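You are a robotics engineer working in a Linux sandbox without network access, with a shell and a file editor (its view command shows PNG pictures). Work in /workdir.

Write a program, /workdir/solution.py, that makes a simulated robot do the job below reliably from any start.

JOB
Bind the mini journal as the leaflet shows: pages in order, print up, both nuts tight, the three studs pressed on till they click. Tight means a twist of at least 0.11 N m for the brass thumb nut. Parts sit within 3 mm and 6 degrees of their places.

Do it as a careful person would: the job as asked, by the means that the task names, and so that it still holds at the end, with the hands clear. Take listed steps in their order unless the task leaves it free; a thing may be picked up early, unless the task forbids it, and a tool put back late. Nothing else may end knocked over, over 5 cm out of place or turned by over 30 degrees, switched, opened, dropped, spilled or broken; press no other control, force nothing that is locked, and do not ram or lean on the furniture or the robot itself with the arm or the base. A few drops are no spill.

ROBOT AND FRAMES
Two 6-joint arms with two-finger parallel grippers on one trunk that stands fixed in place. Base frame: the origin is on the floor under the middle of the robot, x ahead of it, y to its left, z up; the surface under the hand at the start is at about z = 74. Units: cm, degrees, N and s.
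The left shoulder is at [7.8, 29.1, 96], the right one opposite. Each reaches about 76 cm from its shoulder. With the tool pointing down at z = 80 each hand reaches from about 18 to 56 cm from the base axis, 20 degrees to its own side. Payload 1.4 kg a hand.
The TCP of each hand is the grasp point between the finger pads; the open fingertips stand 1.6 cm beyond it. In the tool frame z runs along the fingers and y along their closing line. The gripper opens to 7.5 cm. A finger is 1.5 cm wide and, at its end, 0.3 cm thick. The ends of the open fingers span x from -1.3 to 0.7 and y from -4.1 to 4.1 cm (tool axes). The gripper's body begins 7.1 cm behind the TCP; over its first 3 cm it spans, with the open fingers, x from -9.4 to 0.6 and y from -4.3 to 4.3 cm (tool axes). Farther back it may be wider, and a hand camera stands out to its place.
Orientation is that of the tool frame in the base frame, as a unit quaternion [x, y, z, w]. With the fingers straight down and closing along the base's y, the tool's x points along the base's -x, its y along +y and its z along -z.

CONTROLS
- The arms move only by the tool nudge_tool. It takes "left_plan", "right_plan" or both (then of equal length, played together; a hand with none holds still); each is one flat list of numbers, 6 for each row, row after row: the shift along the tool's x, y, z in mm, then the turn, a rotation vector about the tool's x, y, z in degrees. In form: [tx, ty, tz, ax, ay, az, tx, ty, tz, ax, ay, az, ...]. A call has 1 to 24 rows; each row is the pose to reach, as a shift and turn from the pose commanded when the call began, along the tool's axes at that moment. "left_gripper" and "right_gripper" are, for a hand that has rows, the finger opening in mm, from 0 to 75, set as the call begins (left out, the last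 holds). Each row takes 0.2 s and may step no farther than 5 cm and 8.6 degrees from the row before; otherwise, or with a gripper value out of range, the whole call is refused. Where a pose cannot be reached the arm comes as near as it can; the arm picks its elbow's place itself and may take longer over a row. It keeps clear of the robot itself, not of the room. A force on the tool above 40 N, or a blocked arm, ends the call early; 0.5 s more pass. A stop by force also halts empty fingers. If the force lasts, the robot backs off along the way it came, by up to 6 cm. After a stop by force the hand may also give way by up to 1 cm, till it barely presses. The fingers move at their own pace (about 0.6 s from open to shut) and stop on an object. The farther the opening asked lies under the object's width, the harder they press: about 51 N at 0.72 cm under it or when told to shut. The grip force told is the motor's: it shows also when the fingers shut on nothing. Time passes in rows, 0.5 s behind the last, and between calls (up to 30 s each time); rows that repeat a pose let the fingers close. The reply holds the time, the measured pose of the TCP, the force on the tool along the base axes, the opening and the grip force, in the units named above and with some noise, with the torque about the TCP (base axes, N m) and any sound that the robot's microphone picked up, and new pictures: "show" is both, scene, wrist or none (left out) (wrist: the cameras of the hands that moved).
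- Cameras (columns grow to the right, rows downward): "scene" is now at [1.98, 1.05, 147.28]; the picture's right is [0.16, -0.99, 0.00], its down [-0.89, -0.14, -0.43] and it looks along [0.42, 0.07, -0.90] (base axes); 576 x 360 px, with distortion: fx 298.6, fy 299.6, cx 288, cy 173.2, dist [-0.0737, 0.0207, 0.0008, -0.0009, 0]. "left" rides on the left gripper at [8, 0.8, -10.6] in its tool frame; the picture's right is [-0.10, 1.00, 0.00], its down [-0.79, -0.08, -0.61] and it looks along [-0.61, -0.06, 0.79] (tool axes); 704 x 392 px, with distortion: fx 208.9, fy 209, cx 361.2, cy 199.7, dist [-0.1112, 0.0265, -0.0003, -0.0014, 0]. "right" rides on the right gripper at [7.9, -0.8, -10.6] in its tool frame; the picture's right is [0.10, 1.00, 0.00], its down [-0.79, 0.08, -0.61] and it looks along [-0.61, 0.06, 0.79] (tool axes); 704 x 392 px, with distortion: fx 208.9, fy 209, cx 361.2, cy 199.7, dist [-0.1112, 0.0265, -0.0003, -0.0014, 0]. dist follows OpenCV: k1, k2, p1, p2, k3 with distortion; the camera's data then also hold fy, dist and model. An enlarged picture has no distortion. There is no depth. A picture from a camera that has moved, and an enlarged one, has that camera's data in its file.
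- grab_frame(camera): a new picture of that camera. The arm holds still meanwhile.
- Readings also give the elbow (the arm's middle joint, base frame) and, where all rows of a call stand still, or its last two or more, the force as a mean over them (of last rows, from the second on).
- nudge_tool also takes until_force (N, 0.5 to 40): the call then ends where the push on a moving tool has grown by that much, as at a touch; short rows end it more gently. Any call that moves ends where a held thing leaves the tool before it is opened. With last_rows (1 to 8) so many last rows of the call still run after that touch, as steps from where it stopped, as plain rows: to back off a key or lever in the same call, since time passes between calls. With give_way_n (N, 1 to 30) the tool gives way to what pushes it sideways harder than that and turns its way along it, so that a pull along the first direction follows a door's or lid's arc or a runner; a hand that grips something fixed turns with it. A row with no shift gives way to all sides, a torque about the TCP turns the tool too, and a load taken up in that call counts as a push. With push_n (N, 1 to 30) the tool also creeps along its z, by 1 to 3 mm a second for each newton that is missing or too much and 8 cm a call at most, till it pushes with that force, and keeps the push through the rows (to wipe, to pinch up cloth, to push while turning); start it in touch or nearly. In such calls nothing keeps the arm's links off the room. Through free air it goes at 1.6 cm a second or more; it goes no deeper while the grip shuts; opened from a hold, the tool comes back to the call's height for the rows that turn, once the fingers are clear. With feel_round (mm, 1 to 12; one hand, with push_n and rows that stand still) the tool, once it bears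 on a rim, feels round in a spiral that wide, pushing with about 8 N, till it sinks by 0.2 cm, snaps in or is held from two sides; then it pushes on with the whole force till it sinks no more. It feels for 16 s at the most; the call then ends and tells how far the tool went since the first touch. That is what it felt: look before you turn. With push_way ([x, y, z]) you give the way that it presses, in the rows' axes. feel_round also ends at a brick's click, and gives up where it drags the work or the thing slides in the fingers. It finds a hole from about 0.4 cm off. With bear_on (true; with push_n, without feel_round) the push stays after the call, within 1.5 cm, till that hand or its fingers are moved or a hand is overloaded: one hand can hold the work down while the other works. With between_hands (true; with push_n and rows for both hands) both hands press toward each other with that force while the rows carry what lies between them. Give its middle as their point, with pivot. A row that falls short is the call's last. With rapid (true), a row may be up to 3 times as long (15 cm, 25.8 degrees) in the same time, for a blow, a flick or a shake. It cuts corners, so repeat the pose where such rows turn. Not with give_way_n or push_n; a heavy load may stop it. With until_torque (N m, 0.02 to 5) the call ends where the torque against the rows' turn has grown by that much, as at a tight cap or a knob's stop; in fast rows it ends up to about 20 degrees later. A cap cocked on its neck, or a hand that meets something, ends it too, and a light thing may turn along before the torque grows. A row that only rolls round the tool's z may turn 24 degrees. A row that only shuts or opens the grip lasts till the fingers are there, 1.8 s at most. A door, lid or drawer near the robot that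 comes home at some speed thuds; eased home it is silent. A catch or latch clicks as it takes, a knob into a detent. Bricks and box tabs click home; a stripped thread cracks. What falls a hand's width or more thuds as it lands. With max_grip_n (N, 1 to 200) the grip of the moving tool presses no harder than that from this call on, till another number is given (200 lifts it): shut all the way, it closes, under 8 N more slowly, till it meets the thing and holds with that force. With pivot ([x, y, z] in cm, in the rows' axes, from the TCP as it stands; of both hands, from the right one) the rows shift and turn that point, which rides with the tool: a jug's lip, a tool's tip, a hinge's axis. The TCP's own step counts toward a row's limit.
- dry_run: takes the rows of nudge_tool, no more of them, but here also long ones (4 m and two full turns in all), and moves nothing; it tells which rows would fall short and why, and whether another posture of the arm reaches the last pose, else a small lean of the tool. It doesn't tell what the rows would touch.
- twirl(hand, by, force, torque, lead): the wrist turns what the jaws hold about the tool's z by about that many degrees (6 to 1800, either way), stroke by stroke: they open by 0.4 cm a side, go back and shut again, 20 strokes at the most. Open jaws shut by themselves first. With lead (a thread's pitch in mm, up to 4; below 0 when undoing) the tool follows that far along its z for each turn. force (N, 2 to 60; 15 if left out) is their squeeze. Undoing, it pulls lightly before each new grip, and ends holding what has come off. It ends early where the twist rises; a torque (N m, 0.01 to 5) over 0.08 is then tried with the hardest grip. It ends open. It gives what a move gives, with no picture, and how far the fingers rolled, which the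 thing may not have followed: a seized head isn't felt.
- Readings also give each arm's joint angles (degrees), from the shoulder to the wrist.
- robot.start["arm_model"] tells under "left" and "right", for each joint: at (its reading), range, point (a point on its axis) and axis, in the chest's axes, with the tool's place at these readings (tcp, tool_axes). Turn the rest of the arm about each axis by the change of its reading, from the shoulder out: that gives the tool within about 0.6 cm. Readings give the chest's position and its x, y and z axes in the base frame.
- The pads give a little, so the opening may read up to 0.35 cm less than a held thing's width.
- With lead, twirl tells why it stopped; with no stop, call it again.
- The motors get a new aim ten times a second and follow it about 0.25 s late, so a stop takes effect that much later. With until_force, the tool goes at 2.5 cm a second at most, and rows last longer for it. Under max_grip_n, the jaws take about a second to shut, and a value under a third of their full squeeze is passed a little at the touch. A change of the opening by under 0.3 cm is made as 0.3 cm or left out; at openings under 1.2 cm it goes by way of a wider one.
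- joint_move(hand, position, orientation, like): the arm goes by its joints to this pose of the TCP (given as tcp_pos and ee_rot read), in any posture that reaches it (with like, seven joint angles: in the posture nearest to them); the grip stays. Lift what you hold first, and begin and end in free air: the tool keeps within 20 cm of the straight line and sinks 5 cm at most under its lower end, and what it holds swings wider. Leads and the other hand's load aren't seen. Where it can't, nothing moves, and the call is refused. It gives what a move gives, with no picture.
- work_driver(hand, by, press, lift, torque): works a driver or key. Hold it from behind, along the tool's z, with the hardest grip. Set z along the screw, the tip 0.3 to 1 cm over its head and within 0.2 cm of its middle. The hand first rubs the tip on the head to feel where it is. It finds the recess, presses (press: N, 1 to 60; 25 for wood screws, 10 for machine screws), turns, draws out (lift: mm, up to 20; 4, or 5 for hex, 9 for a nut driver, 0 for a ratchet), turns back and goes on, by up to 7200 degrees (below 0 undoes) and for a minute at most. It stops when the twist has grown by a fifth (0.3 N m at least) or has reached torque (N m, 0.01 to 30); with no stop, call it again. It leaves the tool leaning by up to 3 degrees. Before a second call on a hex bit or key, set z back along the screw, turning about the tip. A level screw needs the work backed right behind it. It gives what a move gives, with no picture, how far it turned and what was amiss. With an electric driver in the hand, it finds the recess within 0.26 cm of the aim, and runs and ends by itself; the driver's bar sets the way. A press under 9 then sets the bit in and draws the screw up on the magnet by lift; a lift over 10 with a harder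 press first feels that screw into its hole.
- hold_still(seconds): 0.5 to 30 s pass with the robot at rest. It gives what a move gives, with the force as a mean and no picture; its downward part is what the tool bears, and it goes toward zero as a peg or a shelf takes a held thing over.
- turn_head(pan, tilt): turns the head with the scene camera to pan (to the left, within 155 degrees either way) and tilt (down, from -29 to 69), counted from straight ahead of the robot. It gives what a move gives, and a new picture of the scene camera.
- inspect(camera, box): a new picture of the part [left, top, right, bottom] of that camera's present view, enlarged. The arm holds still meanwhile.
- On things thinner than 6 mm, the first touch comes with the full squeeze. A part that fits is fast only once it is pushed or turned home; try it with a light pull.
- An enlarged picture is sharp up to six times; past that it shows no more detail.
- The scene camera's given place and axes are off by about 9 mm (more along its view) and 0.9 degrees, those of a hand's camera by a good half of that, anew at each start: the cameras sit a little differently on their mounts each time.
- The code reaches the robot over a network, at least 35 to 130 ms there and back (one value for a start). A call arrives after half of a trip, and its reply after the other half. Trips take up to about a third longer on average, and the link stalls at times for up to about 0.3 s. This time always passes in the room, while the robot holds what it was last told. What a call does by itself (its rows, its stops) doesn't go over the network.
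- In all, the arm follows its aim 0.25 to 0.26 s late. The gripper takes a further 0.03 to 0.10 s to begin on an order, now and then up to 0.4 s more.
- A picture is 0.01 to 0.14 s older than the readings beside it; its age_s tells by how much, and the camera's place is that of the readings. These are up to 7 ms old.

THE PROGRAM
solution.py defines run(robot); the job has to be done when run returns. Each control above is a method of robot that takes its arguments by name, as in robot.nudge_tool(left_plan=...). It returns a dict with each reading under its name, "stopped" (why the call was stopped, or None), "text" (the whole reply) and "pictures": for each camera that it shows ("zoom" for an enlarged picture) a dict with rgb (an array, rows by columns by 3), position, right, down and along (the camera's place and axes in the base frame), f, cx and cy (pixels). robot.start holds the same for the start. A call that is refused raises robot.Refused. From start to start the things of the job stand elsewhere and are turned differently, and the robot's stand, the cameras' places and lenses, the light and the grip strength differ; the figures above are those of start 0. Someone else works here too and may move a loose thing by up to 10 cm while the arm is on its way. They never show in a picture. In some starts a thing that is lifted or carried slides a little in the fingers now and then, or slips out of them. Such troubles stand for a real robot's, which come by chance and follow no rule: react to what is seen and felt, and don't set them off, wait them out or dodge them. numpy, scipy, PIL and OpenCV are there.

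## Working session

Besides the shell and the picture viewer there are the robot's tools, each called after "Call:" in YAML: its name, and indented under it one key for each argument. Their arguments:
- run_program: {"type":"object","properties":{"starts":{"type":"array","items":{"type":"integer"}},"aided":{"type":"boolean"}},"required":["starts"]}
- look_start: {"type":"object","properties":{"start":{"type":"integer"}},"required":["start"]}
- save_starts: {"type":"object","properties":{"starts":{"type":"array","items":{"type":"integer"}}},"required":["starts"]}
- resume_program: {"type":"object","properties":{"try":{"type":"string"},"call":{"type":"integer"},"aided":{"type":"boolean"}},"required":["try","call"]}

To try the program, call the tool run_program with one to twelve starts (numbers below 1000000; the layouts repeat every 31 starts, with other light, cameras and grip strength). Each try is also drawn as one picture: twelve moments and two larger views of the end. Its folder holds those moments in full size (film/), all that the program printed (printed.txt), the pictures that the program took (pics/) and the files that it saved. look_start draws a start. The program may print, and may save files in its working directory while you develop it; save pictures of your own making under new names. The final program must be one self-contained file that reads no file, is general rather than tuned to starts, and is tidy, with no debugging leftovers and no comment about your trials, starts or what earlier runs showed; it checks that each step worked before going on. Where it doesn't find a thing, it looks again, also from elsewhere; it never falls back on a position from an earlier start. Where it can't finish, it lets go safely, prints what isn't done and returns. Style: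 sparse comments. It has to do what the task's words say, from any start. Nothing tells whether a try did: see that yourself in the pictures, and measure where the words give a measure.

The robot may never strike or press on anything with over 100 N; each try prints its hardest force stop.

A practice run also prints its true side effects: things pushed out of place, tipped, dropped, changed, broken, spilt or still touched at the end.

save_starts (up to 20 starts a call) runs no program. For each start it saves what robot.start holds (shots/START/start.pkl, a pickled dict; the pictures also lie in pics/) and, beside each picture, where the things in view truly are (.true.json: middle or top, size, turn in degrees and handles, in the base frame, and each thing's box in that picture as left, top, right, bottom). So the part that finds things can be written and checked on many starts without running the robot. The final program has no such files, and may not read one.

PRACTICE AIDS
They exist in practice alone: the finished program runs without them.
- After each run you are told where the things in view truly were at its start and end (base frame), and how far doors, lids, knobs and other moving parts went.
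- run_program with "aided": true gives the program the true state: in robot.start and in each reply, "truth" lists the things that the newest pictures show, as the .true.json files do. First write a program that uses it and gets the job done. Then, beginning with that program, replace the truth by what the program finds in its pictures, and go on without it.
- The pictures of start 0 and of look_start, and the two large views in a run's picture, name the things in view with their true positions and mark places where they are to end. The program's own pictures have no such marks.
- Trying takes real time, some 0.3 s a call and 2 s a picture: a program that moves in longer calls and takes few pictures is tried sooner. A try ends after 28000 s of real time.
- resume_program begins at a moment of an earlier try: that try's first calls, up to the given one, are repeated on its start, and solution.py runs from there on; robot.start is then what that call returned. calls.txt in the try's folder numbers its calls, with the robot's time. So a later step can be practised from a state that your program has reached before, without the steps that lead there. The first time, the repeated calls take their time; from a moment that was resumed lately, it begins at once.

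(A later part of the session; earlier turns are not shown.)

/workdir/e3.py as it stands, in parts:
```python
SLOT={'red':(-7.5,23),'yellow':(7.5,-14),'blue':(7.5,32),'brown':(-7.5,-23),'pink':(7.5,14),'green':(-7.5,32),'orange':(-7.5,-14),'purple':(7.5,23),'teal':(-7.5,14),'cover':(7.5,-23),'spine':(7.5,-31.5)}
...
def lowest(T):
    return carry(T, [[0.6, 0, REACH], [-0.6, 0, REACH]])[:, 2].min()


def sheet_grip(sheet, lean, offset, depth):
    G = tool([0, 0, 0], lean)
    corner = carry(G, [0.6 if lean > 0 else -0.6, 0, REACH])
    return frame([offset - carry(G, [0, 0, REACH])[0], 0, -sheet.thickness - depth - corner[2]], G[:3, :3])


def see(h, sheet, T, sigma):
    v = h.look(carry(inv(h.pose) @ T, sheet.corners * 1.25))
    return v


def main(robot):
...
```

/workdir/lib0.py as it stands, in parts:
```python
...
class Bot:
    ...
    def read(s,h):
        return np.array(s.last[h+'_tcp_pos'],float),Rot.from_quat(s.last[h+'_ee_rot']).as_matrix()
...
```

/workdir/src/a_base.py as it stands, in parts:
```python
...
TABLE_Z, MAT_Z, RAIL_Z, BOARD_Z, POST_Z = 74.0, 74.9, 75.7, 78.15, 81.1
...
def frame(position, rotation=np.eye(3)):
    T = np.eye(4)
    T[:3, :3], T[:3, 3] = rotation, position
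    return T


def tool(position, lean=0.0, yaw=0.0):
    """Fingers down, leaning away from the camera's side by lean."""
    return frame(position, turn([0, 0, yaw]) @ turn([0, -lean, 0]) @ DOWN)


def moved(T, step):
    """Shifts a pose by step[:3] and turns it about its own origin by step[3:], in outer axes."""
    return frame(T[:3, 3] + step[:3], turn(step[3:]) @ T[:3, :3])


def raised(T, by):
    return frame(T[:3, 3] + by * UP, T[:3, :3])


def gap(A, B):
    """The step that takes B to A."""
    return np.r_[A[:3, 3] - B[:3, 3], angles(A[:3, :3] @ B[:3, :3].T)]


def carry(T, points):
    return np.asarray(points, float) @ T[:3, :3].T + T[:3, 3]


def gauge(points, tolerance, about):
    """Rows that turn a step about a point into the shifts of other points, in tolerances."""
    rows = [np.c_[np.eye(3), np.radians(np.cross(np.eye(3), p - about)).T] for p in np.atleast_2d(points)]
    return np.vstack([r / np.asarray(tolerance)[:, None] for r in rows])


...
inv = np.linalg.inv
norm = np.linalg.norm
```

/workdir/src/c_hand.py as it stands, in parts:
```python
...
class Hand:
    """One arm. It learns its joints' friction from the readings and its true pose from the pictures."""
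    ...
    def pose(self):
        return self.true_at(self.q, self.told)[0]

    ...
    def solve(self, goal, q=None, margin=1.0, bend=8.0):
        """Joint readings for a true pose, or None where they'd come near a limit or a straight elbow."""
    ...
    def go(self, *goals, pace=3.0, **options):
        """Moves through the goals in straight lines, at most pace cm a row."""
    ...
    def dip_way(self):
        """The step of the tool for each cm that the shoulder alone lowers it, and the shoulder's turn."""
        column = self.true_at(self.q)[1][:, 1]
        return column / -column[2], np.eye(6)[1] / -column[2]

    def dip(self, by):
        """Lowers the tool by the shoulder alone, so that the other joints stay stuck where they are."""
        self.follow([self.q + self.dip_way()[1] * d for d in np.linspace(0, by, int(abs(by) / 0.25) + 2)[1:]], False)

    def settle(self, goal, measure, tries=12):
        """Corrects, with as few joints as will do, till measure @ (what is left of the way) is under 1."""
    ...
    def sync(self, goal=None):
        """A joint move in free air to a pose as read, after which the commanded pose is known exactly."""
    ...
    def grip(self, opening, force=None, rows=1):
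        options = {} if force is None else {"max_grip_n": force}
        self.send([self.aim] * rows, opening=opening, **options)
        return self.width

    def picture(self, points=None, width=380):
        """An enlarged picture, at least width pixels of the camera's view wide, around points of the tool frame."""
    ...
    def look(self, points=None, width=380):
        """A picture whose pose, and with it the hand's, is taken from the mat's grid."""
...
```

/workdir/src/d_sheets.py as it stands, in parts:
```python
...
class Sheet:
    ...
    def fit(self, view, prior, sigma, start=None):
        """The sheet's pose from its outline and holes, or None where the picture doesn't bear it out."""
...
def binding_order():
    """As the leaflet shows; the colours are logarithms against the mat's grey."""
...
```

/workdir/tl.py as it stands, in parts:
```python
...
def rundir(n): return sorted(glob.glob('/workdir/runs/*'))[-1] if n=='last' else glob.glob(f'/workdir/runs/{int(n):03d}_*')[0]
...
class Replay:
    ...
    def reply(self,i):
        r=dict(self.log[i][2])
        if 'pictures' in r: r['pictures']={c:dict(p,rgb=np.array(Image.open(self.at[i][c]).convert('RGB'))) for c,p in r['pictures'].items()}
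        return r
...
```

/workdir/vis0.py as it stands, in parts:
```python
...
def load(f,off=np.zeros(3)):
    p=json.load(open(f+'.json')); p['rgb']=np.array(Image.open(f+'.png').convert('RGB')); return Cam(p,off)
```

```bash
cd /workdir && cat e3.py dbg.py tl.py mont.py e2.py
```

```text
SLOT={'red':(-7.5,23),'yellow':(7.5,-14),'blue':(7.5,32),'brown':(-7.5,-23),'pink':(7.5,14),'green':(-7.5,32),'orange':(-7.5,-14),'purple':(7.5,23),'teal':(-7.5,14),'cover':(7.5,-23),'spine':(7.5,-31.5)}
REACH = 1.76


def lowest(T):
    return carry(T, [[0.6, 0, REACH], [-0.6, 0, REACH]])[:, 2].min()


def sheet_grip(sheet, lean, offset, depth):
    G = tool([0, 0, 0], lean)
    corner = carry(G, [0.6 if lean > 0 else -0.6, 0, REACH])
    return frame([offset - carry(G, [0, 0, REACH])[0], 0, -sheet.thickness - depth - corner[2]], G[:3, :3])


def see(h, sheet, T, sigma):
    v = h.look(carry(inv(h.pose) @ T, sheet.corners * 1.25))
    return v


def main(robot):
    L, R = Hand(robot, "left"), Hand(robot, "right")
    t = [x for x in robot.start["truth"] if x["name"] == "teal page"][0]["centre"]
    o = np.array([t[0] + 7.5, t[1] - 14, 0])
    for h, s in ((L, 1), (R, -1)):
        h.world = frame(-o)
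        h.park = h.world @ tool([28, 36 * s, 100])
        h.sync(tool([28, 36 * s, 100]))
    for h, s in ((L, 1), (R, -1)):
        tips = [[0.6, y, TIP] for y in (-4.8, 4.8)]
        views = [h.picture(tips, 100)]
        h.go(tool([-10, 14 * s, 92], 15))
        views.append(h.picture(tips, 100))
        h.fingertips(views)
        h.go(tool([-9, 6 * s, 86]))
        h.look()
        h.go(h.park)
    level, last = BOARD_Z, None
    for sheet in binding_order():
        sheet.T = frame([*SLOT[sheet.name.split()[0]], RAIL_Z + sheet.thickness])
        seat = sheet.seat(level + sheet.thickness)
        options = []
        for lean, off, i in itertools.product(range(0, 45, 5), (0, -1.5), (0, 1)):
            h, G = (L, R)[i], sheet_grip(sheet, lean, off, 0.3)
            qs = [h.solve(T, margin=4, bend=25) for T in (raised(seat @ G, 5), raised(sheet.T @ G, 8), sheet.T @ G)]
            if all(q is not None for q in qs) and (sheet.T[1, 3] + o[1]) * (1 - 2 * i) > -18:
                options.append((lean / 10 - 0.5 * off + max(0, 65 - qs[0][2]) / 8, lean, off, i))
        _, lean, off, i = min(options)
        h, G = (L, R)[i], sheet_grip(sheet, lean, off, 0.3)
        say("==", sheet.name, h.side, lean, off)
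        if last is not None and last is not h:
            last.go(raised(last.pose, 5), last.park)
        last = h
        h.go(raised(sheet.T @ G, 8))
        say('sync', h.sync())
        h.go(raised(sheet.T @ G, 2.5), opening=sheet.width + 1.9)
        frame_points = lambda T: carry(inv(h.pose) @ T, sheet.corners * 1.2)
        v = h.look(frame_points(sheet.T))
        sheet.T = sheet.fit(v, sheet.T, [0.5, 0.5, 0.02, 0.1, 0.1, 3])
        h.go(sheet.T @ G, pace=1.5)
        h.look(frame_points(sheet.T))
        e = gap(sheet.T @ G, h.pose)
        ok = h.settle(sheet.T @ G, np.diag(1 / np.array([0.5, 0.25, 0.12, 1.2, 2, 1.5])))
        w = h.grip(0, 12)
        v = h.look(frame_points(sheet.T))
        T = sheet.fit(v, sheet.T, [0.3, 0.3, 0.05, 0.5, 0.5, 2])
        hold = inv(h.pose) @ T
        say("pick", e, ok, w, gap(T, sheet.T), "depth", T[2, 3] - sheet.thickness - lowest(h.pose), sheet.shares)
        hover = sheet.seat(POST_Z + 0.25 + sheet.thickness)
        here = h.pose
        h.go(raised(here, hover[2, 3] + 1.5 - T[2, 3]), raised(hover, 1.5) @ inv(hold))
        entry = sheet.seat(POST_Z - 0.1 + sheet.thickness)
        for k in range(8):
            v = h.look(frame_points(h.pose @ hold))
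            T = sheet.fit(v, h.pose @ hold, [0.1, 0.1, 0.1, 1, 1, 1])
            hold = inv(h.pose) @ T
            way = h.dip_way()[0]
            goal = moved(entry @ inv(hold), -0.55 * way)
            G = gauge(carry(entry, sheet.holes), [0.08, 0.08, 0.22], goal[:3, 3])
            M = np.vstack([G @ (np.eye(6) + np.outer(way, np.eye(6)[2])), [0, 0, 3, 0, 0, 0], [0, 0, 0, 0.3, 0, 0]])
            say("hover", M @ gap(goal, h.pose), h.q[2], v.support)
            if k == 0:
                h.go(goal, pace=0.7)
            elif norm(M @ gap(goal, h.pose)) < 1.2:
                break
            else:
                h.settle(goal, M, 4)
        h.dip(min(T[2, 3] - sheet.thickness - POST_Z + 0.5, lowest(h.pose) - level - 0.15))
        v = h.look(frame_points(h.pose @ hold))
        T = sheet.fit(v, h.pose @ hold, [0.1, 0.1, 0.2, 1, 3, 1])
        say("dip", (carry(T, sheet.holes) - carry(entry, sheet.holes)).ravel(), "slip", gap(T, h.pose @ hold), h.reply[h.side + "_contact_force"])
        goal = moved(h.pose, np.r_[(carry(seat, sheet.holes) - carry(T, sheet.holes)).mean(0)[:2], level + 0.15 - lowest(h.pose), 0, 0, 0])
        h.go(goal, pace=0.5, learn=False)
        v = h.look(frame_points(h.pose @ hold))
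        T = sheet.fit(v, h.pose @ hold, [0.1, 0.1, 0.2, 1, 3, 1])
        if T is None:
            say("lost", sheet.shares)
            return
        say("down", (carry(T, sheet.holes) - carry(seat, sheet.holes)).ravel(), "slip", gap(T, h.pose @ hold), "tip", lowest(h.pose) - level, h.reply[h.side + "_contact_force"])
        h.grip(sheet.width + 0.9)
        h.go(raised(h.pose, 4))
        v = h.look(frame_points(seat))
        T = sheet.fit(v, seat, [0.1, 0.1, 0.2, 2, 2, 1])
        say(h.lag[:, :4].ravel(), "laid", None if T is None else gap(T, seat), sheet.shares)
        if T is None or abs(T[2, 3] - seat[2, 3]) > 0.3:
            return
        level = T[2, 3]
    last.go(raised(last.pose, 5), last.park)


import pickle, sys, traceback


class Spy:
    def __init__(self, robot):
        self.robot, self.start, self.Refused = robot, robot.start, robot.Refused
        self.log = [("start", {}, robot.start)]
        self.out = open("dbg.txt", "w")
        self.t = 0

    def __getattr__(self, name):
        def call(**k):
            r = getattr(self.robot, name)(**k)
            self.t = r.get("time_s", self.t)
            self.log.append((name, k, {a: ({c: {x: y for x, y in p.items() if x != "rgb"} for c, p in b.items()} if a == "pictures" else b) for a, b in r.items()}))
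            return r
        return call

    def say(self, *a):
        with np.printoptions(precision=2, suppress=True, linewidth=200):
            print(f"[{len(self.log) - 1} {self.t}]", *[round(float(x), 2) if isinstance(x, (float, np.floating)) else x for x in a], file=self.out, flush=True)

    def truth(self, name):
        for _, _, r in self.log[::-1]:
            t = r.get("truth")
            t = t["things"] if isinstance(t, dict) else t or []
            t = [x for x in t if name in x["name"]]
            if t:
                return [(x["centre"], x["yaw"], x["tilt"]) for x in t]


def run(robot):
    global say
    spy = Spy(robot)
    say = spy.say
    try:
        main(spy)
    except Exception:
        say(traceback.format_exc())
        print("EXC", traceback.format_exc().splitlines()[-1])
    finally:
        pickle.dump(spy.log, open("log.pkl", "wb"))
import glob,json,pickle,time,sys
from PIL import Image
for f in sorted(glob.glob('/workdir/src/[a-y]_*.py')): exec(compile(open(f).read(),f,'exec'))
np.set_printoptions(linewidth=200,suppress=True,precision=2)
def loadpic(f):
    p=json.load(open(f+'.json')); p['rgb']=np.array(Image.open(f+'.png').convert('RGB')); return p
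def rundir(n): return sorted(glob.glob('/workdir/runs/*'))[-1] if n=='last' else glob.glob(f'/workdir/runs/{int(n):03d}_*')[0]
def show(ims,cols=2,name='m'):
    ims=[np.clip(i,0,255).astype(np.uint8) for i in ims]
    h=max(i.shape[0] for i in ims);w=max(i.shape[1] for i in ims)
    W=np.zeros((h*((len(ims)+cols-1)//cols),w*cols,3),np.uint8)
    for k,i in enumerate(ims): W[k//cols*h:k//cols*h+i.shape[0],k%cols*w:k%cols*w+i.shape[1]]=i if i.ndim==3 else i[...,None]
    Image.fromarray(W).save(f'/workdir/pics/{name}.png')
class Done(BaseException): pass
class Replay:
    class Refused(Exception): pass
    def __init__(self,n,stop=None):
        d=rundir(n); self.d=d; self.log=pickle.load(open(d+'/log.pkl','rb')); self.i=0; self.stop=stop
        self.files=sorted(glob.glob(d+'/pics/*.png'),key=lambda f:(int(f.split('/')[-1].split('_')[0]),f))
        self.at={}; k=0
        for i,(name,_,r) in enumerate(self.log):
            n=len(r.get('pictures',{})); self.at[i]={f.split('_')[-1][:-4]:f for f in self.files[k:k+n]}; k+=n
        self.start=self.reply(0)
    def reply(self,i):
        r=dict(self.log[i][2])
        if 'pictures' in r: r['pictures']={c:dict(p,rgb=np.array(Image.open(self.at[i][c]).convert('RGB'))) for c,p in r['pictures'].items()}
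        return r
    def say(self,*a): print(f'[{self.i}]',*[round(float(x),2) if isinstance(x,(float,np.floating)) else x for x in a])
    def truth(self,name):
        for _,_,r in self.log[self.i::-1]:
            t=r.get('truth'); t=t['things'] if isinstance(t,dict) else t or []
            t=[x for x in t if name in x['name']]
            if t: return [(x['centre'],x['yaw'],x['tilt']) for x in t]
    def __getattr__(self,name):
        def call(**k):
            self.i+=1
            if self.i>=len(self.log) or (self.stop and self.i>self.stop): raise Done('end')
            if self.log[self.i][0]!=name: raise Done(f'diverged at {self.i}: {name} vs {self.log[self.i][0]}')
            return self.reply(self.i)
        return call
def draw_sheet(v,s,T,im=None):
    im=np.ascontiguousarray(v.rgb.copy()) if im is None else im
    m,w,g=s.debug
    for p,a,b in zip(m,w,g):
        if a>0 and v.inside(p): cv2.circle(im,(int(p[0]*16),int(p[1]*16)),20,(0,255,0) if b else (255,0,255),-1,cv2.LINE_AA,4)
    return im
SLOT={'red':(-7.5,23),'yellow':(7.5,-14),'blue':(7.5,32),'brown':(-7.5,-23),'pink':(7.5,14),'green':(-7.5,32),'orange':(-7.5,-14),'purple':(7.5,23),'teal':(-7.5,14),'cover':(7.5,-23),'spine':(7.5,-31.5)}
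import sys
from PIL import Image
import glob
def mont(files,out,cols=2,scale=1.0):
    ims=[Image.open(f).convert('RGB') for f in files]
    if scale!=1: ims=[i.resize((int(i.width*scale),int(i.height*scale)),Image.LANCZOS) for i in ims]
    w=max(i.width for i in ims);h=max(i.height for i in ims)
    W=Image.new('RGB',(w*cols,h*((len(ims)+cols-1)//cols)))
    for k,i in enumerate(ims): W.paste(i,((k%cols)*w,(k//cols)*h))
    W.save(out)
if __name__=='__main__':
    d=sys.argv[1]
    if d=='last': d=sorted(glob.glob('runs/*'))[-1]
    else: d=glob.glob(f'runs/{int(d):03d}_*')[0]
    cols=2;scale=1.0;fs=[]
    for a in sys.argv[2:]:
        if a.startswith('c'): cols=int(a[1:])
        elif a.startswith('s'): scale=float(a[1:])
        else: fs+=sorted(glob.glob(f'{d}/pics/{int(a):03d}_*.png'))
    mont(fs,'pics/m.png',cols,scale)


def main(robot):
    L, R = Hand(robot, "left"), Hand(robot, "right")
    t = [x for x in robot.start["truth"] if x["name"] == "teal page"][0]["centre"]
    o = np.array([t[0] + 7.5, t[1] - 14, 0])
    for h, s in ((L, 1), (R, -1)):
        h.world = frame(-o)
        h.sync(tool([28, 36 * s, 100]))
    v = View(robot.turn_head(pan=0, tilt=58)["pictures"]["scene"])
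    v.T = frame(-o) @ v.told
    for y in (27, 0, -29):
        uv = v.project([[x, y + d, 75] for x in (-19, 21) for d in (-16, 16)])
        robot.inspect(camera="scene", box=[int(a) for a in (*uv.min(0), *uv.max(0))])
    for h, s in ((L, 1), (R, -1)):
        tips = [[0.6, y, TIP] for y in (-4.8, 4.8)]
        views = [h.picture(tips, 100)]
        h.go(tool([-10, 14 * s, 92], 15))
        views.append(h.picture(tips, 100))
        h.fingertips(views)
        h.go(tool([-6, 12 * s, 88]))
        h.look()
        for goal in ((tool([-7.5, 23, 82]), tool([5, 23, 82], 10), tool([0, 0, 84], 10)) if s > 0 else (tool([-7.5, -20, 82]), tool([5, -23, 81], 10), tool([5, -31.5, 80], 10), tool([5, -31.5, 78], 10), tool([-3, 0, 84], 30))):
            h.go(raised(goal, 3), goal)
            v = h.look()
            say("look", v.support, v.grey)
        h.go(h.world @ tool([28, 36 * s, 100]))
```

```bash
cd /workdir && tail -40 runs/025_start17/dbg.txt; ls runs/025_start17 runs/025_start17/pics | tail -30; tail -32 runs/025_start17/calls.txt | cut -c1-150
```

```text
[196 233.6] pick [ 0.02  0.01 -0.    0.01  0.09  0.15] True 5.4 [ 0.   -0.04 -0.    0.01  0.11 -0.29] depth 0.3 [0.87 0.97 0.61 0.89 0.69 0.94]
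[198 237.4] hover [ 7.96 -2.4  -1.13  7.96 -3.01  0.93 -4.28  0.18] 73.3 94
[200 239.6] hover [-1.33 -0.04  0.41 -1.33  0.14 -0.1   0.51  0.25] 76.6 84
[205 245.1] hover [-0.26 -1.6   0.42 -0.26 -1.79 -0.19  0.37  0.17] 77.0 86
[207 246.6] hover [-0.28 -0.25  0.45 -0.28 -0.42 -0.11  0.05  0.3 ] 77.0 86
[209 249.0] dip [-0.    0.05 -0.47 -0.01  0.06 -0.35] slip [ 0.01 -0.01  0.02  1.01 -0.24  0.02] [2.7, -1.2, 0.6]
[211 250.8] down [0.05 0.01 0.59 0.05 0.05 0.69] slip [-0.   -0.01  0.05  1.09 -0.15  0.03] tip 0.33 [0.2, 0.0, 0.2]
[214 253.6] [-0.46 -1.18 -0.67 -0.62  0.46  0.83  0.46  0.76] laid [0.03 0.02 0.01 0.03 0.4  0.39] [0.93 1.   0.72 1.   0.38 0.56]
[214 253.6] == teal page left 0 0
[216 257.7] sync True
[222 263.5] pick [ 0.03 -0.02  0.03 -0.18 -0.14  0.02] True 5.54 [ 0.02 -0.03 -0.01  0.06 -0.24 -0.04] depth 0.33 [0.83 0.8  0.94 0.72 1.   0.81]
[224 266.8] hover [ 7.84 -3.82 -1.15  7.84 -4.37  0.69 -4.27 -0.07] 72.7 96
[226 268.9] hover [-1.85 -0.61  0.31 -1.85 -0.02 -0.27  0.09  0.01] 76.1 87
[229 271.6] hover [ 0.31 -0.23  0.22  0.31 -0.81 -0.21 -0.24  0.01] 76.4 87
[231 273.9] dip [-0.14  0.08 -0.45 -0.14  0.12 -0.4 ] slip [-0.01 -0.    0.01  0.25 -0.13  0.02] [-2.2, 0.9, -0.8]
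[233 275.8] down [ 0.08 -0.04  0.63  0.08  0.    0.65] slip [-0.02  0.01  0.03  0.03  0.2   0.02] tip 0.26 [0.9, -0.8, 0.7]
[236 278.7] [-0.46 -1.08 -0.7  -0.57  0.46  0.92  0.35  0.72] laid [ 0.13 -0.    0.14  5.36  0.17  0.18] [0.8  0.8  0.94 0.28 0.69 0.38]
[236 278.7] == cover right 35 0
[239 287.9] sync True
[246 294.8] pick [ 0.05  0.02  0.14  0.01 -0.21  0.09] True 5.72 [ 0.04  0.04  0.06  0.16 -0.07  0.5 ] depth 0.39 [0.8  0.83 0.89 0.95 1.   0.94]
[248 298.8] hover [ 4.93  4.45 -0.04  4.93  3.34  0.74 -3.19  0.23] 69.9 65
[250 300.8] hover [ 0.97  0.51  0.02  0.97  0.53  0.12 -0.01  0.12] 71.5 68
[253 303.6] hover [ 0.08 -0.13  0.07  0.08 -0.52  0.11 -0.23  0.15] 71.2 65
[255 305.9] dip [-0.01 -0.05 -0.47 -0.01 -0.08 -0.48] slip [ 0.05 -0.05 -0.01 -0.25 -0.21 -0.5 ] [-1.5, -1.4, -0.5]
[257 307.6] down [-0.06 -0.02  0.41 -0.06 -0.03  0.36] slip [-0.02 -0.03  0.02 -0.17 -0.07 -0.46] tip 0.01 [-0.5, -0.9, -0.7]
[260 310.3] [-0.26 -1.15 -0.52 -0.57  0.31  1.01  0.4   0.42] laid [-0.08 -0.04 -0.18  0.34  0.07 -0.42] [0.9  0.73 0.74 0.68 0.75 0.81]
[260 310.3] == spine strip right 40 0
[262 315.5] sync True
[269 322.3] pick [ 0.02 -0.05  0.25  0.09 -0.28 -0.27] True 1.72 [ 0.02 -0.05 -0.01 -0.03  0.08 -1.01] depth 0.24 [0.77 0.8  0.86 1.   1.   0.19]
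[271 326.7] hover [ 2.86  3.16 -0.35  2.86  4.57  0.54 -5.38  0.  ] 69.4 65
[273 328.8] hover [-1.6  -2.43  0.02 -1.6  -2.15 -0.03  0.03  0.02] 72.1 65
[277 332.9] hover [-1.   -0.01  0.02 -1.   -0.78 -0.06  0.3   0.23] 72.6 68
[279 334.4] hover [-0.98 -0.59  0.02 -0.98 -0.55 -0.06  0.94  0.22] 73.1 64
[281 335.8] hover [-1.07 -0.74  0.07 -1.07 -0.47 -0.13  0.41  0.1 ] 73.5 64
[283 337.3] hover [-1.24 -1.13  0.11 -1.24 -0.26 -0.21  0.26 -0.  ] 74.1 62
[286 340.0] hover [-2.34  0.76  0.13 -2.34  2.17 -0.25  0.23  0.13] 74.1 69
[288 341.6] hover [-0.51 -0.24  0.07 -0.51 -0.47 -0.15  0.57  0.15] 74.4 65
[290 343.6] dip [ 0.14  0.14 -0.04  0.14  0.15  0.05] slip [ 0.02 -0.    0.    0.05 -0.09 -0.04] [-0.6, -0.6, 0.9]
[292 345.5] down [0.24 0.18 0.71 0.23 0.31 1.14] slip [ 0.    0.03  0.02  0.27 -2.45  0.78] tip 0.71 [-0.5, 0.7, 1.4]
[295 348.4] [-0.24 -1.32 -0.49 -0.59  0.31  0.86  0.38  0.36] laid None [0.7  0.67 1.   0.71 0.25 0.  ]
295_zoom.json
295_zoom.png
300_zoom.json
300_zoom.png
302_zoom.json
302_zoom.png
305_zoom.json
305_zoom.png
307_zoom.json
307_zoom.png
309_zoom.json
309_zoom.png
314_zoom.json
314_zoom.png
316_zoom.json
316_zoom.png
318_zoom.json
318_zoom.png
320_zoom.json
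320_zoom.png
323_zoom.json
323_zoom.png
325_zoom.json
325_zoom.png
327_zoom.json
327_zoom.png
329_zoom.json
329_zoom.png
332_zoom.json
332_zoom.png
264 317.2 s inspect
265 318.9 s nudge_tool
266 319.0 s inspect
267 320.2 s nudge_tool
268 322.3 s nudge_tool
269 322.4 s inspect
270 326.7 s nudge_tool
271 326.8 s inspect
272 328.8 s nudge_tool
273 328.9 s inspect
274 330.4 s nudge_tool
275 331.6 s nudge_tool
276 332.9 s nudge_tool
277 332.9 s inspect
278 334.4 s nudge_tool
279 334.5 s inspect
280 335.8 s nudge_tool
281 335.9 s inspect
282 337.3 s nudge_tool
283 337.4 s inspect
284 338.8 s nudge_tool
285 340.0 s nudge_tool
286 340.2 s inspect
287 341.6 s nudge_tool
288 341.7 s inspect
289 343.6 s nudge_tool
290 343.7 s inspect
291 345.5 s nudge_tool
292 345.6 s inspect
293 346.8 s nudge_tool
294 348.4 s nudge_tool
295 348.5 s inspect
```

View /workdir/start0/pics/000_scene.png

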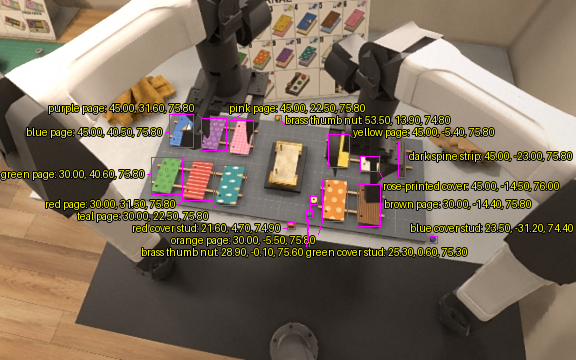

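```bash
cd /workdir && python3 mont.py 25 302 305 320 327 329 332 c2
```

```text
(no output)
```

View /workdir/pics/m.png

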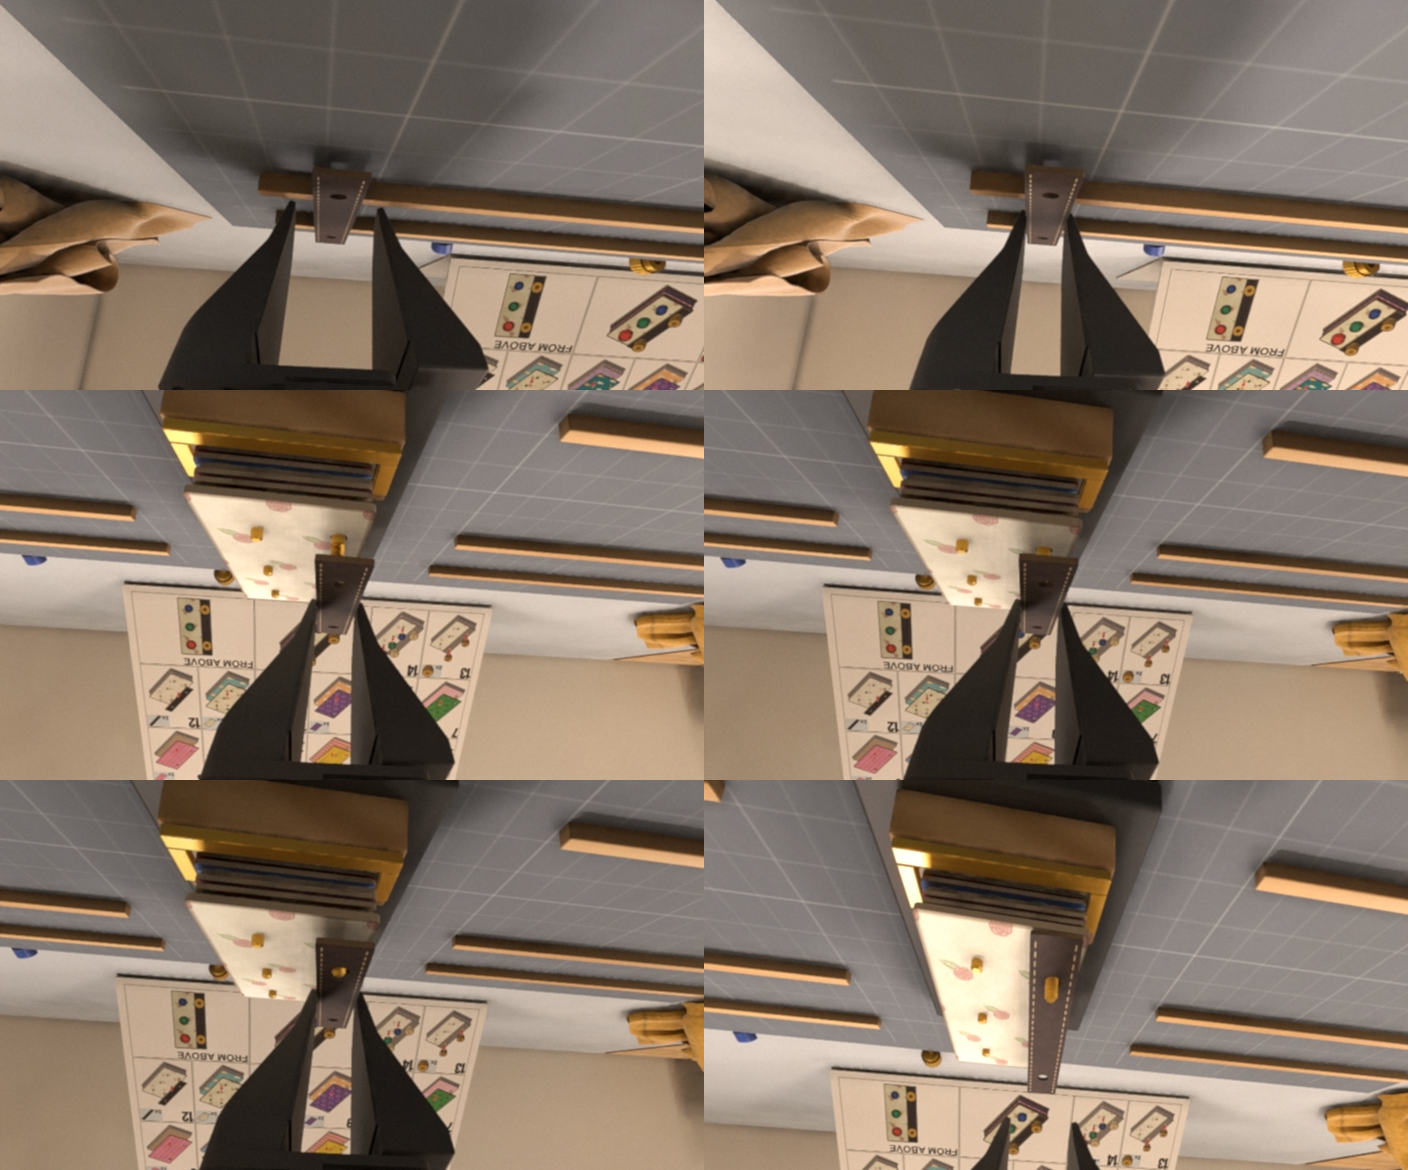

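```bash
cd /workdir && cat > t14.py <<'E'
from tl import *
class Rb: pass
r=Rb(); r.start=pickle.load(open('shots/17/start.pkl','rb'))
L,R=Hand(r,'left'),Hand(r,'right')
print(L.points,L.axes,L.limits,L.zero,L.home,sep='\n')
for lean in (0,5,11,15,20,30):
    for yaw in (0,45,90):
        row=[]
        for d in (40,44,48,50,52,54,56,58):
            q=L.solve(tool([L.points[0][0]+d,L.points[0][1],82],lean,yaw),margin=2,bend=5)
            row.append('  -  ' if q is None else '%5.0f'%q[2])
        print(lean,yaw,*row)
import json
for t in json.load(open('shots/17/pics/000_scene.true.json')) if 0 else []: print(t)
E
python3 t14.py; ls shots/17 shots/17/pics; cat runs/025_start17/printed.txt | head; ls runs/025_start17
```

```text
[[  6.    30.    91.9 ]
 [  7.82  29.17  95.99]
 [  9.68  28.32 122.31]
 [ 32.61  17.85 123.27]
 [ 36.28  16.18 115.91]
 [ 32.73  17.83 112.34]]
[[ 0.    0.   -1.  ]
 [ 0.42  0.91  0.  ]
 [ 0.42  0.91  0.  ]
 [ 0.42  0.91  0.  ]
 [ 0.91 -0.42  0.01]
 [-0.01 -0.    1.  ]]
[[-148.  -88.    2.  -88.    2. -118.]
 [ 173.  118.  175.   88.  178.  118.]]
[24.53  4.44 97.15 77.79 90.33 24.53]
[[-1.   -0.    0.01 28.49]
 [ 0.    1.    0.   17.84]
 [-0.01  0.   -1.   99.18]
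 [ 0.    0.    0.    1.  ]]
0 0    79    60    25   -     -     -     -     -  
0 45    83    66    41   -     -     -     -     -  
0 90    94    79    61    49    29   -     -     -  
5 0    86    70    48    26   -     -     -     -  
5 45    89    73    52    35   -     -     -     -  
5 90    94    80    62    49    30   -     -     -  
11 0    95    81    63    51    34   -     -     -  
11 45    95    81    63    51    33   -     -     -  
11 90    94    80    62    50    30   -     -     -  
15 0   101    87    71    62    49    30   -     -  
15 45    99    85    69    58    45   -     -     -  
15 90    94    80    62    49    30   -     -     -  
20 0   107    95    81    72    63    51    33   -  
20 45   103    91    75    66    56    41   -     -  
20 90    94    79    61    49    28   -     -     -  
30 0   120   108    96    89    82    74    64    53
30 45   112   100    87    80    71    61    49    29
30 90    92    78    59    46   -     -     -     -  
shots/17:
pics
start.pkl

shots/17/pics:
000_left.json
000_left.png
000_left.true.json
000_right.json
000_right.png
000_right.true.json
000_scene.json
000_scene.png
000_scene.true.json
calls.txt
dbg.txt
film
film.png
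log.pkl
pics
printed.txt
solution.py
```

```bash
cd /workdir && python3 - <<'E'
import json
for t in json.load(open('shots/17/pics/000_scene.true.json'))['things'] if isinstance(json.load(open('shots/17/pics/000_scene.true.json')),dict) else json.load(open('shots/17/pics/000_scene.true.json')):
    if 'page' not in t['name']: print(t)
E
cat t9.py; cat tab3.py | head -30; python3 - <<'E'
import pickle
log=pickle.load(open('/workdir/runs/025_start17/log.pkl','rb'))
print(log[260][0],log[260][2].keys()); print(log[259][2]['text'])
print(log[0][2].keys())
E
```

```text
{'name': 'rose-printed cover', 'centre': [50.0, -14.5, 76.0], 'size': [5.8, 11.2, 0.6], 'yaw': -90.0, 'tilt': 0, 'foot_top_z': [75.7, 76.3], 'box': [377, 202, 400, 240]}
{'name': 'dark spine strip', 'centre': [50.0, -23.0, 75.8], 'size': [1.8, 11.2, 0.2], 'yaw': -90.0, 'tilt': 0, 'foot_top_z': [75.7, 75.9], 'box': [414, 210, 421, 245]}
{'name': 'red cover stud', 'centre': [30.1, 14.9, 75.3], 'size': [1.9, 1.9, 0.9], 'yaw': 119.0, 'tilt': 0, 'foot_top_z': [74.9, 75.8], 'box': [269, 253, 276, 260]}
{'name': 'green cover stud', 'centre': [32.9, 3.7, 75.3], 'size': [1.7, 1.7, 0.9], 'yaw': -95.0, 'tilt': 0, 'foot_top_z': [74.9, 75.8], 'box': [312, 254, 318, 261]}
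{'name': 'brass thumb nut', 'centre': [58.7, 1.0, 74.8], 'size': [1.8, 1.8, 1.4], 'yaw': -92.0, 'tilt': 90, 'foot_top_z': [73.7, 76.0], 'box': [339, 183, 345, 189]}
{'name': 'brass thumb nut', 'centre': [54.7, 7.5, 75.6], 'size': [1.8, 1.8, 1.4], 'yaw': -84.0, 'tilt': 0, 'foot_top_z': [74.9, 76.3], 'box': [317, 187, 323, 193]}
{'name': 'journal back board', 'centre': [42.5, 8.5, 79.5], 'size': [5.8, 11.2, 3.2], 'yaw': -90.0, 'tilt': 0, 'foot_top_z': [77.9, 81.1], 'box': [292, 200, 322, 238]}
from tl import *
exec(open('e3.py').read())
r=Replay(23); say=lambda *a:None
old=Hand.send
def se(self,aims,opening=None,**k):
    rep=old(self,aims,opening,**k)
    t=[l for l in rep['text'].split('\n') if not l.startswith(('left_','right_','chest','head','time','left joints','right joints'))]
    if self.side=='left' and (t or r.i%6==0 or 171<r.i<176): print(r.i,len(aims),'fine' if 'give_way_n' in k else 'plain',gap(self.told,self.aim),t)
    return rep
Hand.send=se
try: main(r)
except (Done,Trouble) as e: print(e)
import json,glob,sys,pickle
import numpy as np
Ls={}
for d in glob.glob('shots/*'):
    s=int(d.split('/')[1]); T=Ls.setdefault(s%31,[])
    for c in ['scene','left','right']:
        for t in json.load(open(f'{d}/pics/000_{c}.true.json'))['things']:
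            if not any(u['name']==t['name'] and np.linalg.norm(np.subtract(u['centre'],t['centre']))<1 for u in T): T.append(t)
pickle.dump(Ls,open('layouts.pkl','wb'))
for s in sorted(Ls):
    T=Ls[s]; o=np.array([t for t in T if t['name']=='teal page'][0]['centre'][:2])+[7.5,-14]
    sm=[t for t in T if 'stud' in t['name'] or 'nut' in t['name']]
    out=f'{s:2d} {o} n{len(sm)}'
    for t in sm:
        c=np.array(t['centre'][:2]); dl=np.linalg.norm(c-[6,30]);dr=np.linalg.norm(c-[6,-30])
        if t['tilt'] or min(dl,dr)>56: out+=f" | {t['name'].split()[0]}({c[0]-o[0]:.1f},{c[1]-o[1]:.1f},{t['centre'][2]}) t{t['tilt']} y{t['yaw']:.0f} L{dl:.0f} R{dr:.0f}"
    print(out)
inspect dict_keys(['stopped', 'text', '1.63 times; it has an f, cx and cy of its own', 'truth', 'pictures'])
time_s: 310.3
left_tcp_pos: [28.1, 36.26, 100.05]
left_ee_rot: [-0.005, 0.999, 0.009, 0.033]
left_contact_force: [-0.2, -0.5, 0.6]
left_moment: [0.04, 0.04, 0.01]
left_grip_width: 6.54
left_finger_force: 0.1
left_joint angles: [-13.3, -3.5, 0.0, 102.7, 76.8, 90.1, -12.7]
left_elbow: [6.39, 30.1, 122.42]
right_tcp_pos: [41.71, 8.29, 85.65]
right_ee_rot: [-0.009, 0.959, -0.009, 0.283]
right_contact_force: [-2.5, -1.6, -0.7]
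right_moment: [0.03, -0.02, 0.01]
right_grip_width: 6.62
right_finger_force: 0.0
right_joint angles: [51.8, 48.1, 0.0, 66.5, 44.2, 115.8, 45.9]
right_elbow: [19.4, -12.99, 113.61]
right joints allow a turn about the tool's z of: [70.0, -170.0]
chest position: [0.0, -0.0, 95.99]
chest axes: [[1.0, 0.0, 0.0], [0.0, 1.0, 0.0], [0.0, 0.0, 1.0]]
head pan, tilt: [16.5, 51.8]
dict_keys(['stopped', 'text', 'time_s', 'left_tcp_pos', 'left_ee_rot', 'left_contact_force', 'left_moment', 'left_grip_width', 'left_finger_force', 'left_joint angles', 'left_elbow', 'right_tcp_pos', 'right_ee_rot', 'right_contact_force', 'right_moment', 'right_grip_width', 'right_finger_force', 'right_joint angles', 'right_elbow', 'chest position', 'chest axes', 'head pan, tilt', 'truth', 'pictures', 'arm_model'])
```

```bash
cd /workdir && cat > dbg.py <<'E'


import base64, io, pickle, sys, traceback, zlib

RESUME = None


def freeze(obj, robot):
    class P(pickle.Pickler):
        def persistent_id(self, o):
            if o is robot:
                return "robot"
            if isinstance(o, type) and globals().get(o.__name__) is o and o.__name__ not in ("Rotation",):
                return "class " + o.__name__
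            if isinstance(o, np.ndarray) and o.size > 60000:
                return "big"
    f = io.BytesIO()
    P(f).dump(obj)
    return zlib.compress(f.getvalue())


def thaw(data, robot):
    class U(pickle.Unpickler):
        def persistent_load(self, k):
            return robot if k == "robot" else None if k == "big" else globals()[k[6:]]
    return U(io.BytesIO(zlib.decompress(data))).load()


class Spy:
    def __init__(self, robot, first=0):
        self.robot, self.start, self.Refused = robot, robot.start, robot.Refused
        self.log = [("start", {}, self.lean(robot.start))]
        self.out = open("dbg.txt", "w")
        self.t, self.first = 0, first

    def lean(self, r):
        return {a: ({c: {x: y for x, y in p.items() if x != "rgb"} for c, p in b.items()} if a == "pictures" else b) for a, b in r.items()}

    def __getattr__(self, name):
        def call(**k):
            try:
                r = getattr(self.robot, name)(**k)
            except self.Refused as e:
                self.log.append((name, k, {"refused": str(e)}))
                self.say("REFUSED", name, str(e)[:200])
                raise
            self.t = r.get("time_s", self.t)
            self.log.append((name, k, self.lean(r)))
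            return r
        return call

    def say(self, *a):
        with np.printoptions(precision=2, suppress=True, linewidth=200):
            print(f"[{self.first + len(self.log) - 1} {self.t:.0f}]", *[round(float(x), 2) if isinstance(x, (float, np.floating)) else x for x in a], file=self.out, flush=True)

    def mark(self, obj):
        n = self.first + len(self.log) - 1
        open(f"ck_{n}.bin", "wb").write(freeze(obj, self))
        self.say("CHECKPOINT", n)

    def truth(self, name):
        for _, _, r in self.log[::-1]:
            t = r.get("truth")
            t = t["things"] if isinstance(t, dict) else t or []
            t = [x for x in t if name in x["name"]]
            if t:
                return [(x["centre"], x["yaw"], x["tilt"]) for x in t]


def run(robot):
    global say, mark
    spy = Spy(robot, RESUME[0] if RESUME else 0)
    say, mark = spy.say, spy.mark
    try:
        if RESUME:
            again(spy, thaw(base64.b64decode(RESUME[1]), spy))
        else:
            main(spy)
    except Exception:
        say(traceback.format_exc())
        print("EXC", traceback.format_exc().splitlines()[-1])
    finally:
        pickle.dump(spy.log, open("log.pkl", "wb"))
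E
cat > build.sh <<'E'
#!/bin/bash
# build.sh [exp.py [RUNNO CALL]]
cd /workdir
if [ -n "$1" ]; then cat src/[a-y]_*.py $1 dbg.py > solution.py; else cat src/[a-z]_*.py > solution.py; fi
if [ -n "$2" ]; then echo "RESUME = ($3, '$(base64 -w0 runs/$(printf %03d $((10#$2)))_*/ck_$3.bin)')" >> solution.py; fi
python3 -m py_compile solution.py
E
cat >> tl.py <<'E'
exec(compile(open('/workdir/dbg.py').read(),'dbg.py','exec'))
def ck(n,call,robot=None): return thaw(open(rundir(n)+f'/ck_{call}.bin','rb').read(),robot)
E
cat > t15.py <<'E'
exec(open('tl.py').read())
exec(open('e3.py').read())
r=Replay(25,260); say=lambda *a:None
try: main(r)
except Done as e:
    tb=sys.exc_info()[2].tb_next; loc=tb.tb_frame.f_locals
    print(r.i, loc['sheet'].name, loc['h'].side, loc['level'])
    d=freeze((loc['L'],loc['R'],loc['o']),r); print(len(d)); open(rundir(25)+'/ck_260.bin','wb').write(d)
E
time python3 t15.py
```

```text
261 spine strip right 79.9234483482424
8880
real	0m19.890s
user	0m19.944s
sys	0m0.384s
```

```bash
cd /workdir && python3 - <<'E'
s=open('e3.py').read()
head=s[:s.index('def see(')]
open('e5.py','w').write(head+'''
def pick(h, sheet, G):
    frame_points = lambda T: carry(inv(h.pose) @ T, sheet.corners * 1.2)
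    h.go(raised(sheet.T @ G, 8))
    say('sync', h.sync())
    h.go(raised(sheet.T @ G, 2.5), opening=sheet.width + 1.9)
    v = h.look(frame_points(sheet.T))
    sheet.T = sheet.fit(v, sheet.T, [0.5, 0.5, 0.02, 0.1, 0.1, 3])
    h.go(sheet.T @ G, pace=1.5)
    h.look(frame_points(sheet.T))
    e = gap(sheet.T @ G, h.pose)
    ok = h.settle(sheet.T @ G, np.diag(1 / np.array([0.5, 0.25, 0.12, 1.2, 2, 1.5])))
    w = h.grip(0, 12)
    v = h.look(frame_points(sheet.T))
    T = sheet.fit(v, sheet.T, [0.3, 0.3, 0.05, 0.5, 0.5, 2])
    say("pick", e, ok, w, gap(T, sheet.T), "depth", T[2, 3] - sheet.thickness - lowest(h.pose), sheet.shares)
    return inv(h.pose) @ T


def again(robot, state):
    L, R, o = state
    sheet = binding_order()[-1]
    sheet.T = frame([*SLOT[sheet.name.split()[0]], RAIL_Z + sheet.thickness])
    h = R
    hold = pick(h, sheet, sheet_grip(sheet, 15, 0, 0.3))
    sheet.T = frame([-7.5, -12, RAIL_Z + sheet.thickness])
    h.go(raised(h.pose, 4), raised(sheet.T, 4) @ inv(hold), raised(sheet.T, 1) @ inv(hold))
    h.look()
    h.go(raised(sheet.T, 0.1) @ inv(hold), pace=0.5)
    h.grip(3.5)
    h.go(raised(h.pose, 6), h.park)
    h = L
    hold = pick(h, sheet, sheet_grip(sheet, 0, 0, 0.3))
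    frame_points = lambda T: carry(inv(h.pose) @ T, sheet.corners * 1.2)
    level = 79.9
    seat = sheet.seat(level + sheet.thickness)
    hover = sheet.seat(POST_Z + 0.25 + sheet.thickness)
    here = h.pose
    h.go(raised(here, hover[2, 3] + 1.5 - sheet.T[2, 3]), raised(hover, 1.5) @ inv(hold))
    entry = sheet.seat(POST_Z - 0.1 + sheet.thickness)
    for k in range(8):
        v = h.look(frame_points(h.pose @ hold))
        T = sheet.fit(v, h.pose @ hold, [0.1, 0.1, 0.1, 1, 1, 1])
        say("slip", gap(T, h.pose @ hold))
        hold = inv(h.pose) @ T
        way = h.dip_way()[0]
        goal = moved(entry @ inv(hold), -0.55 * way)
        G = gauge(carry(entry, sheet.holes), [0.08, 0.08, 0.22], goal[:3, 3])
        M = np.vstack([G @ (np.eye(6) + np.outer(way, np.eye(6)[2])), [0, 0, 3, 0, 0, 0], [0, 0, 0, 0.3, 0, 0]])
        say("hover", M @ gap(goal, h.pose), h.q[2], v.support)
        if k == 0:
            h.go(goal, pace=0.7)
        elif norm(M @ gap(goal, h.pose)) < 1.2:
            break
        else:
            h.settle(goal, M, 4)
    h.dip(min(T[2, 3] - sheet.thickness - POST_Z + 0.5, lowest(h.pose) - level - 0.15))
    v = h.look(frame_points(h.pose @ hold))
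    T = sheet.fit(v, h.pose @ hold, [0.1, 0.1, 0.2, 1, 3, 1])
    say("dip", (carry(T, sheet.holes) - carry(entry, sheet.holes)).ravel(), "slip", gap(T, h.pose @ hold), h.reply[h.side + "_contact_force"])
    goal = moved(h.pose, np.r_[(carry(seat, sheet.holes) - carry(T, sheet.holes)).mean(0)[:2], level + 0.15 - lowest(h.pose), 0, 0, 0])
    h.go(goal, pace=0.5, learn=False)
    v = h.look(frame_points(h.pose @ hold))
    h.grip(sheet.width + 0.9)
    h.go(raised(h.pose, 4))
    v = h.look(frame_points(seat))
    T = sheet.fit(v, seat, [0.1, 0.1, 0.2, 2, 2, 1])
    say("laid", None if T is None else gap(T, seat), sheet.shares, robot.truth("strip"))
    h.grip(5)
    for x, lean in ((0, 0), (-3.6, 0), (3.6, 0), (0, 25)):
        h.go(tool([x, 0.5, 84], lean))
        h.look(carry(inv(h.pose) @ seat, sheet.corners * 1.2))
        h.picture(carry(inv(h.pose), [[x, 0.5, 80]]), 130)
    for p, lean in (([30.1, 14.9, 75.3], 0), ([32.9, 3.7, 75.3], 0), ([54.7, 7.5, 75.6], 15), ([58.7, 1.0, 74.8], 35)):
        p = p - o
        up = tool(p * [1, 1, 0] + [0, 0, 87], lean)
        h.go(raised(h.pose, 87 - h.pose[2, 3]), up, tool(p + [0, 0, 3], lean))
        v = h.look(carry(inv(h.pose), [p]))
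        h.picture(carry(inv(h.pose), [p]), 120)
        say(v.support, robot.truth("nut"), robot.truth("stud"))
    h.go(raised(h.pose, 88 - h.pose[2, 3]))
    mark((L, R, o))
''')
E
./build.sh e5.py 25 260
```

```text
(no output)
```

Call:
resume_program:
  try: "025_start17"
  call: 260
  aided: true

```text
start 17: the program ran to its end; ended at 384 s after 59 calls; force stops 0; side effects: none; picture: runs/026_start17/film.png
truly, at the start (base frame, cm): red page middle [35.0, 31.5, 75.8], turned -90.0 degrees; yellow page middle [50.0, -5.4, 75.8], turned -90.0 degrees; blue page middle [50.0, 40.5, 75.8], turned -90.0 degrees; brown page middle [35.0, -14.5, 75.8], turned -90.0 degrees; pink page middle [50.0, 22.5, 75.8], turned -90.0 degrees; green page middle [35.0, 40.6, 75.8], turned -90.0 degrees; orange page middle [35.0, -5.5, 75.8], turned -90.0 degrees; purple page middle [50.0, 31.6, 75.8], turned -90.0 degrees; teal page middle [35.0, 22.5, 75.8], turned -90.0 degrees; rose-printed cover middle [50.0, -14.5, 76.0], turned -90.0 degrees; dark spine strip middle [50.0, -23.0, 75.8], turned -90.0 degrees; red cover stud middle [30.1, 14.9, 75.3], turned 119.0 degrees; green cover stud middle [32.9, 3.7, 75.3], turned -95.0 degrees; brass thumb nut middle [58.7, 1.0, 74.8], turned -92.0 degrees; brass thumb nut middle [54.7, 7.5, 75.6], turned -84.0 degrees; journal back board middle [42.5, 8.5, 79.5], turned -90.0 degrees
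truly, at the end (base frame, cm): red page middle [42.5, 8.5, 78.2], turned -90.0 degrees; yellow page middle [42.5, 8.5, 78.4], turned -90.0 degrees; blue page middle [42.5, 8.5, 78.5], turned -90.0 degrees; brown page middle [42.5, 8.6, 78.7], turned -90.0 degrees; pink page middle [42.6, 8.5, 79.0], turned -90.0 degrees; green page middle [42.6, 8.6, 79.1], turned -90.0 degrees; orange page middle [42.5, 8.5, 79.3], turned -90.0 degrees; purple page middle [42.6, 8.6, 79.4], turned -90.0 degrees; teal page middle [42.6, 8.5, 79.6], turned -90.0 degrees; rose-printed cover middle [42.5, 8.5, 80.0], turned -91.0 degrees; dark spine strip middle [42.6, 10.3, 80.0], turned -90.0 degrees; red cover stud middle [30.1, 14.9, 75.3], turned 119.0 degrees; green cover stud middle [32.9, 3.7, 75.3], turned -95.0 degrees; brass thumb nut middle [58.7, 1.0, 74.8], turned -92.0 degrees; brass thumb nut middle [54.7, 7.5, 75.6], turned -84.0 degrees; journal leaflet middle [74.7, 9.6, 87.3], turned -89.0 degrees
```

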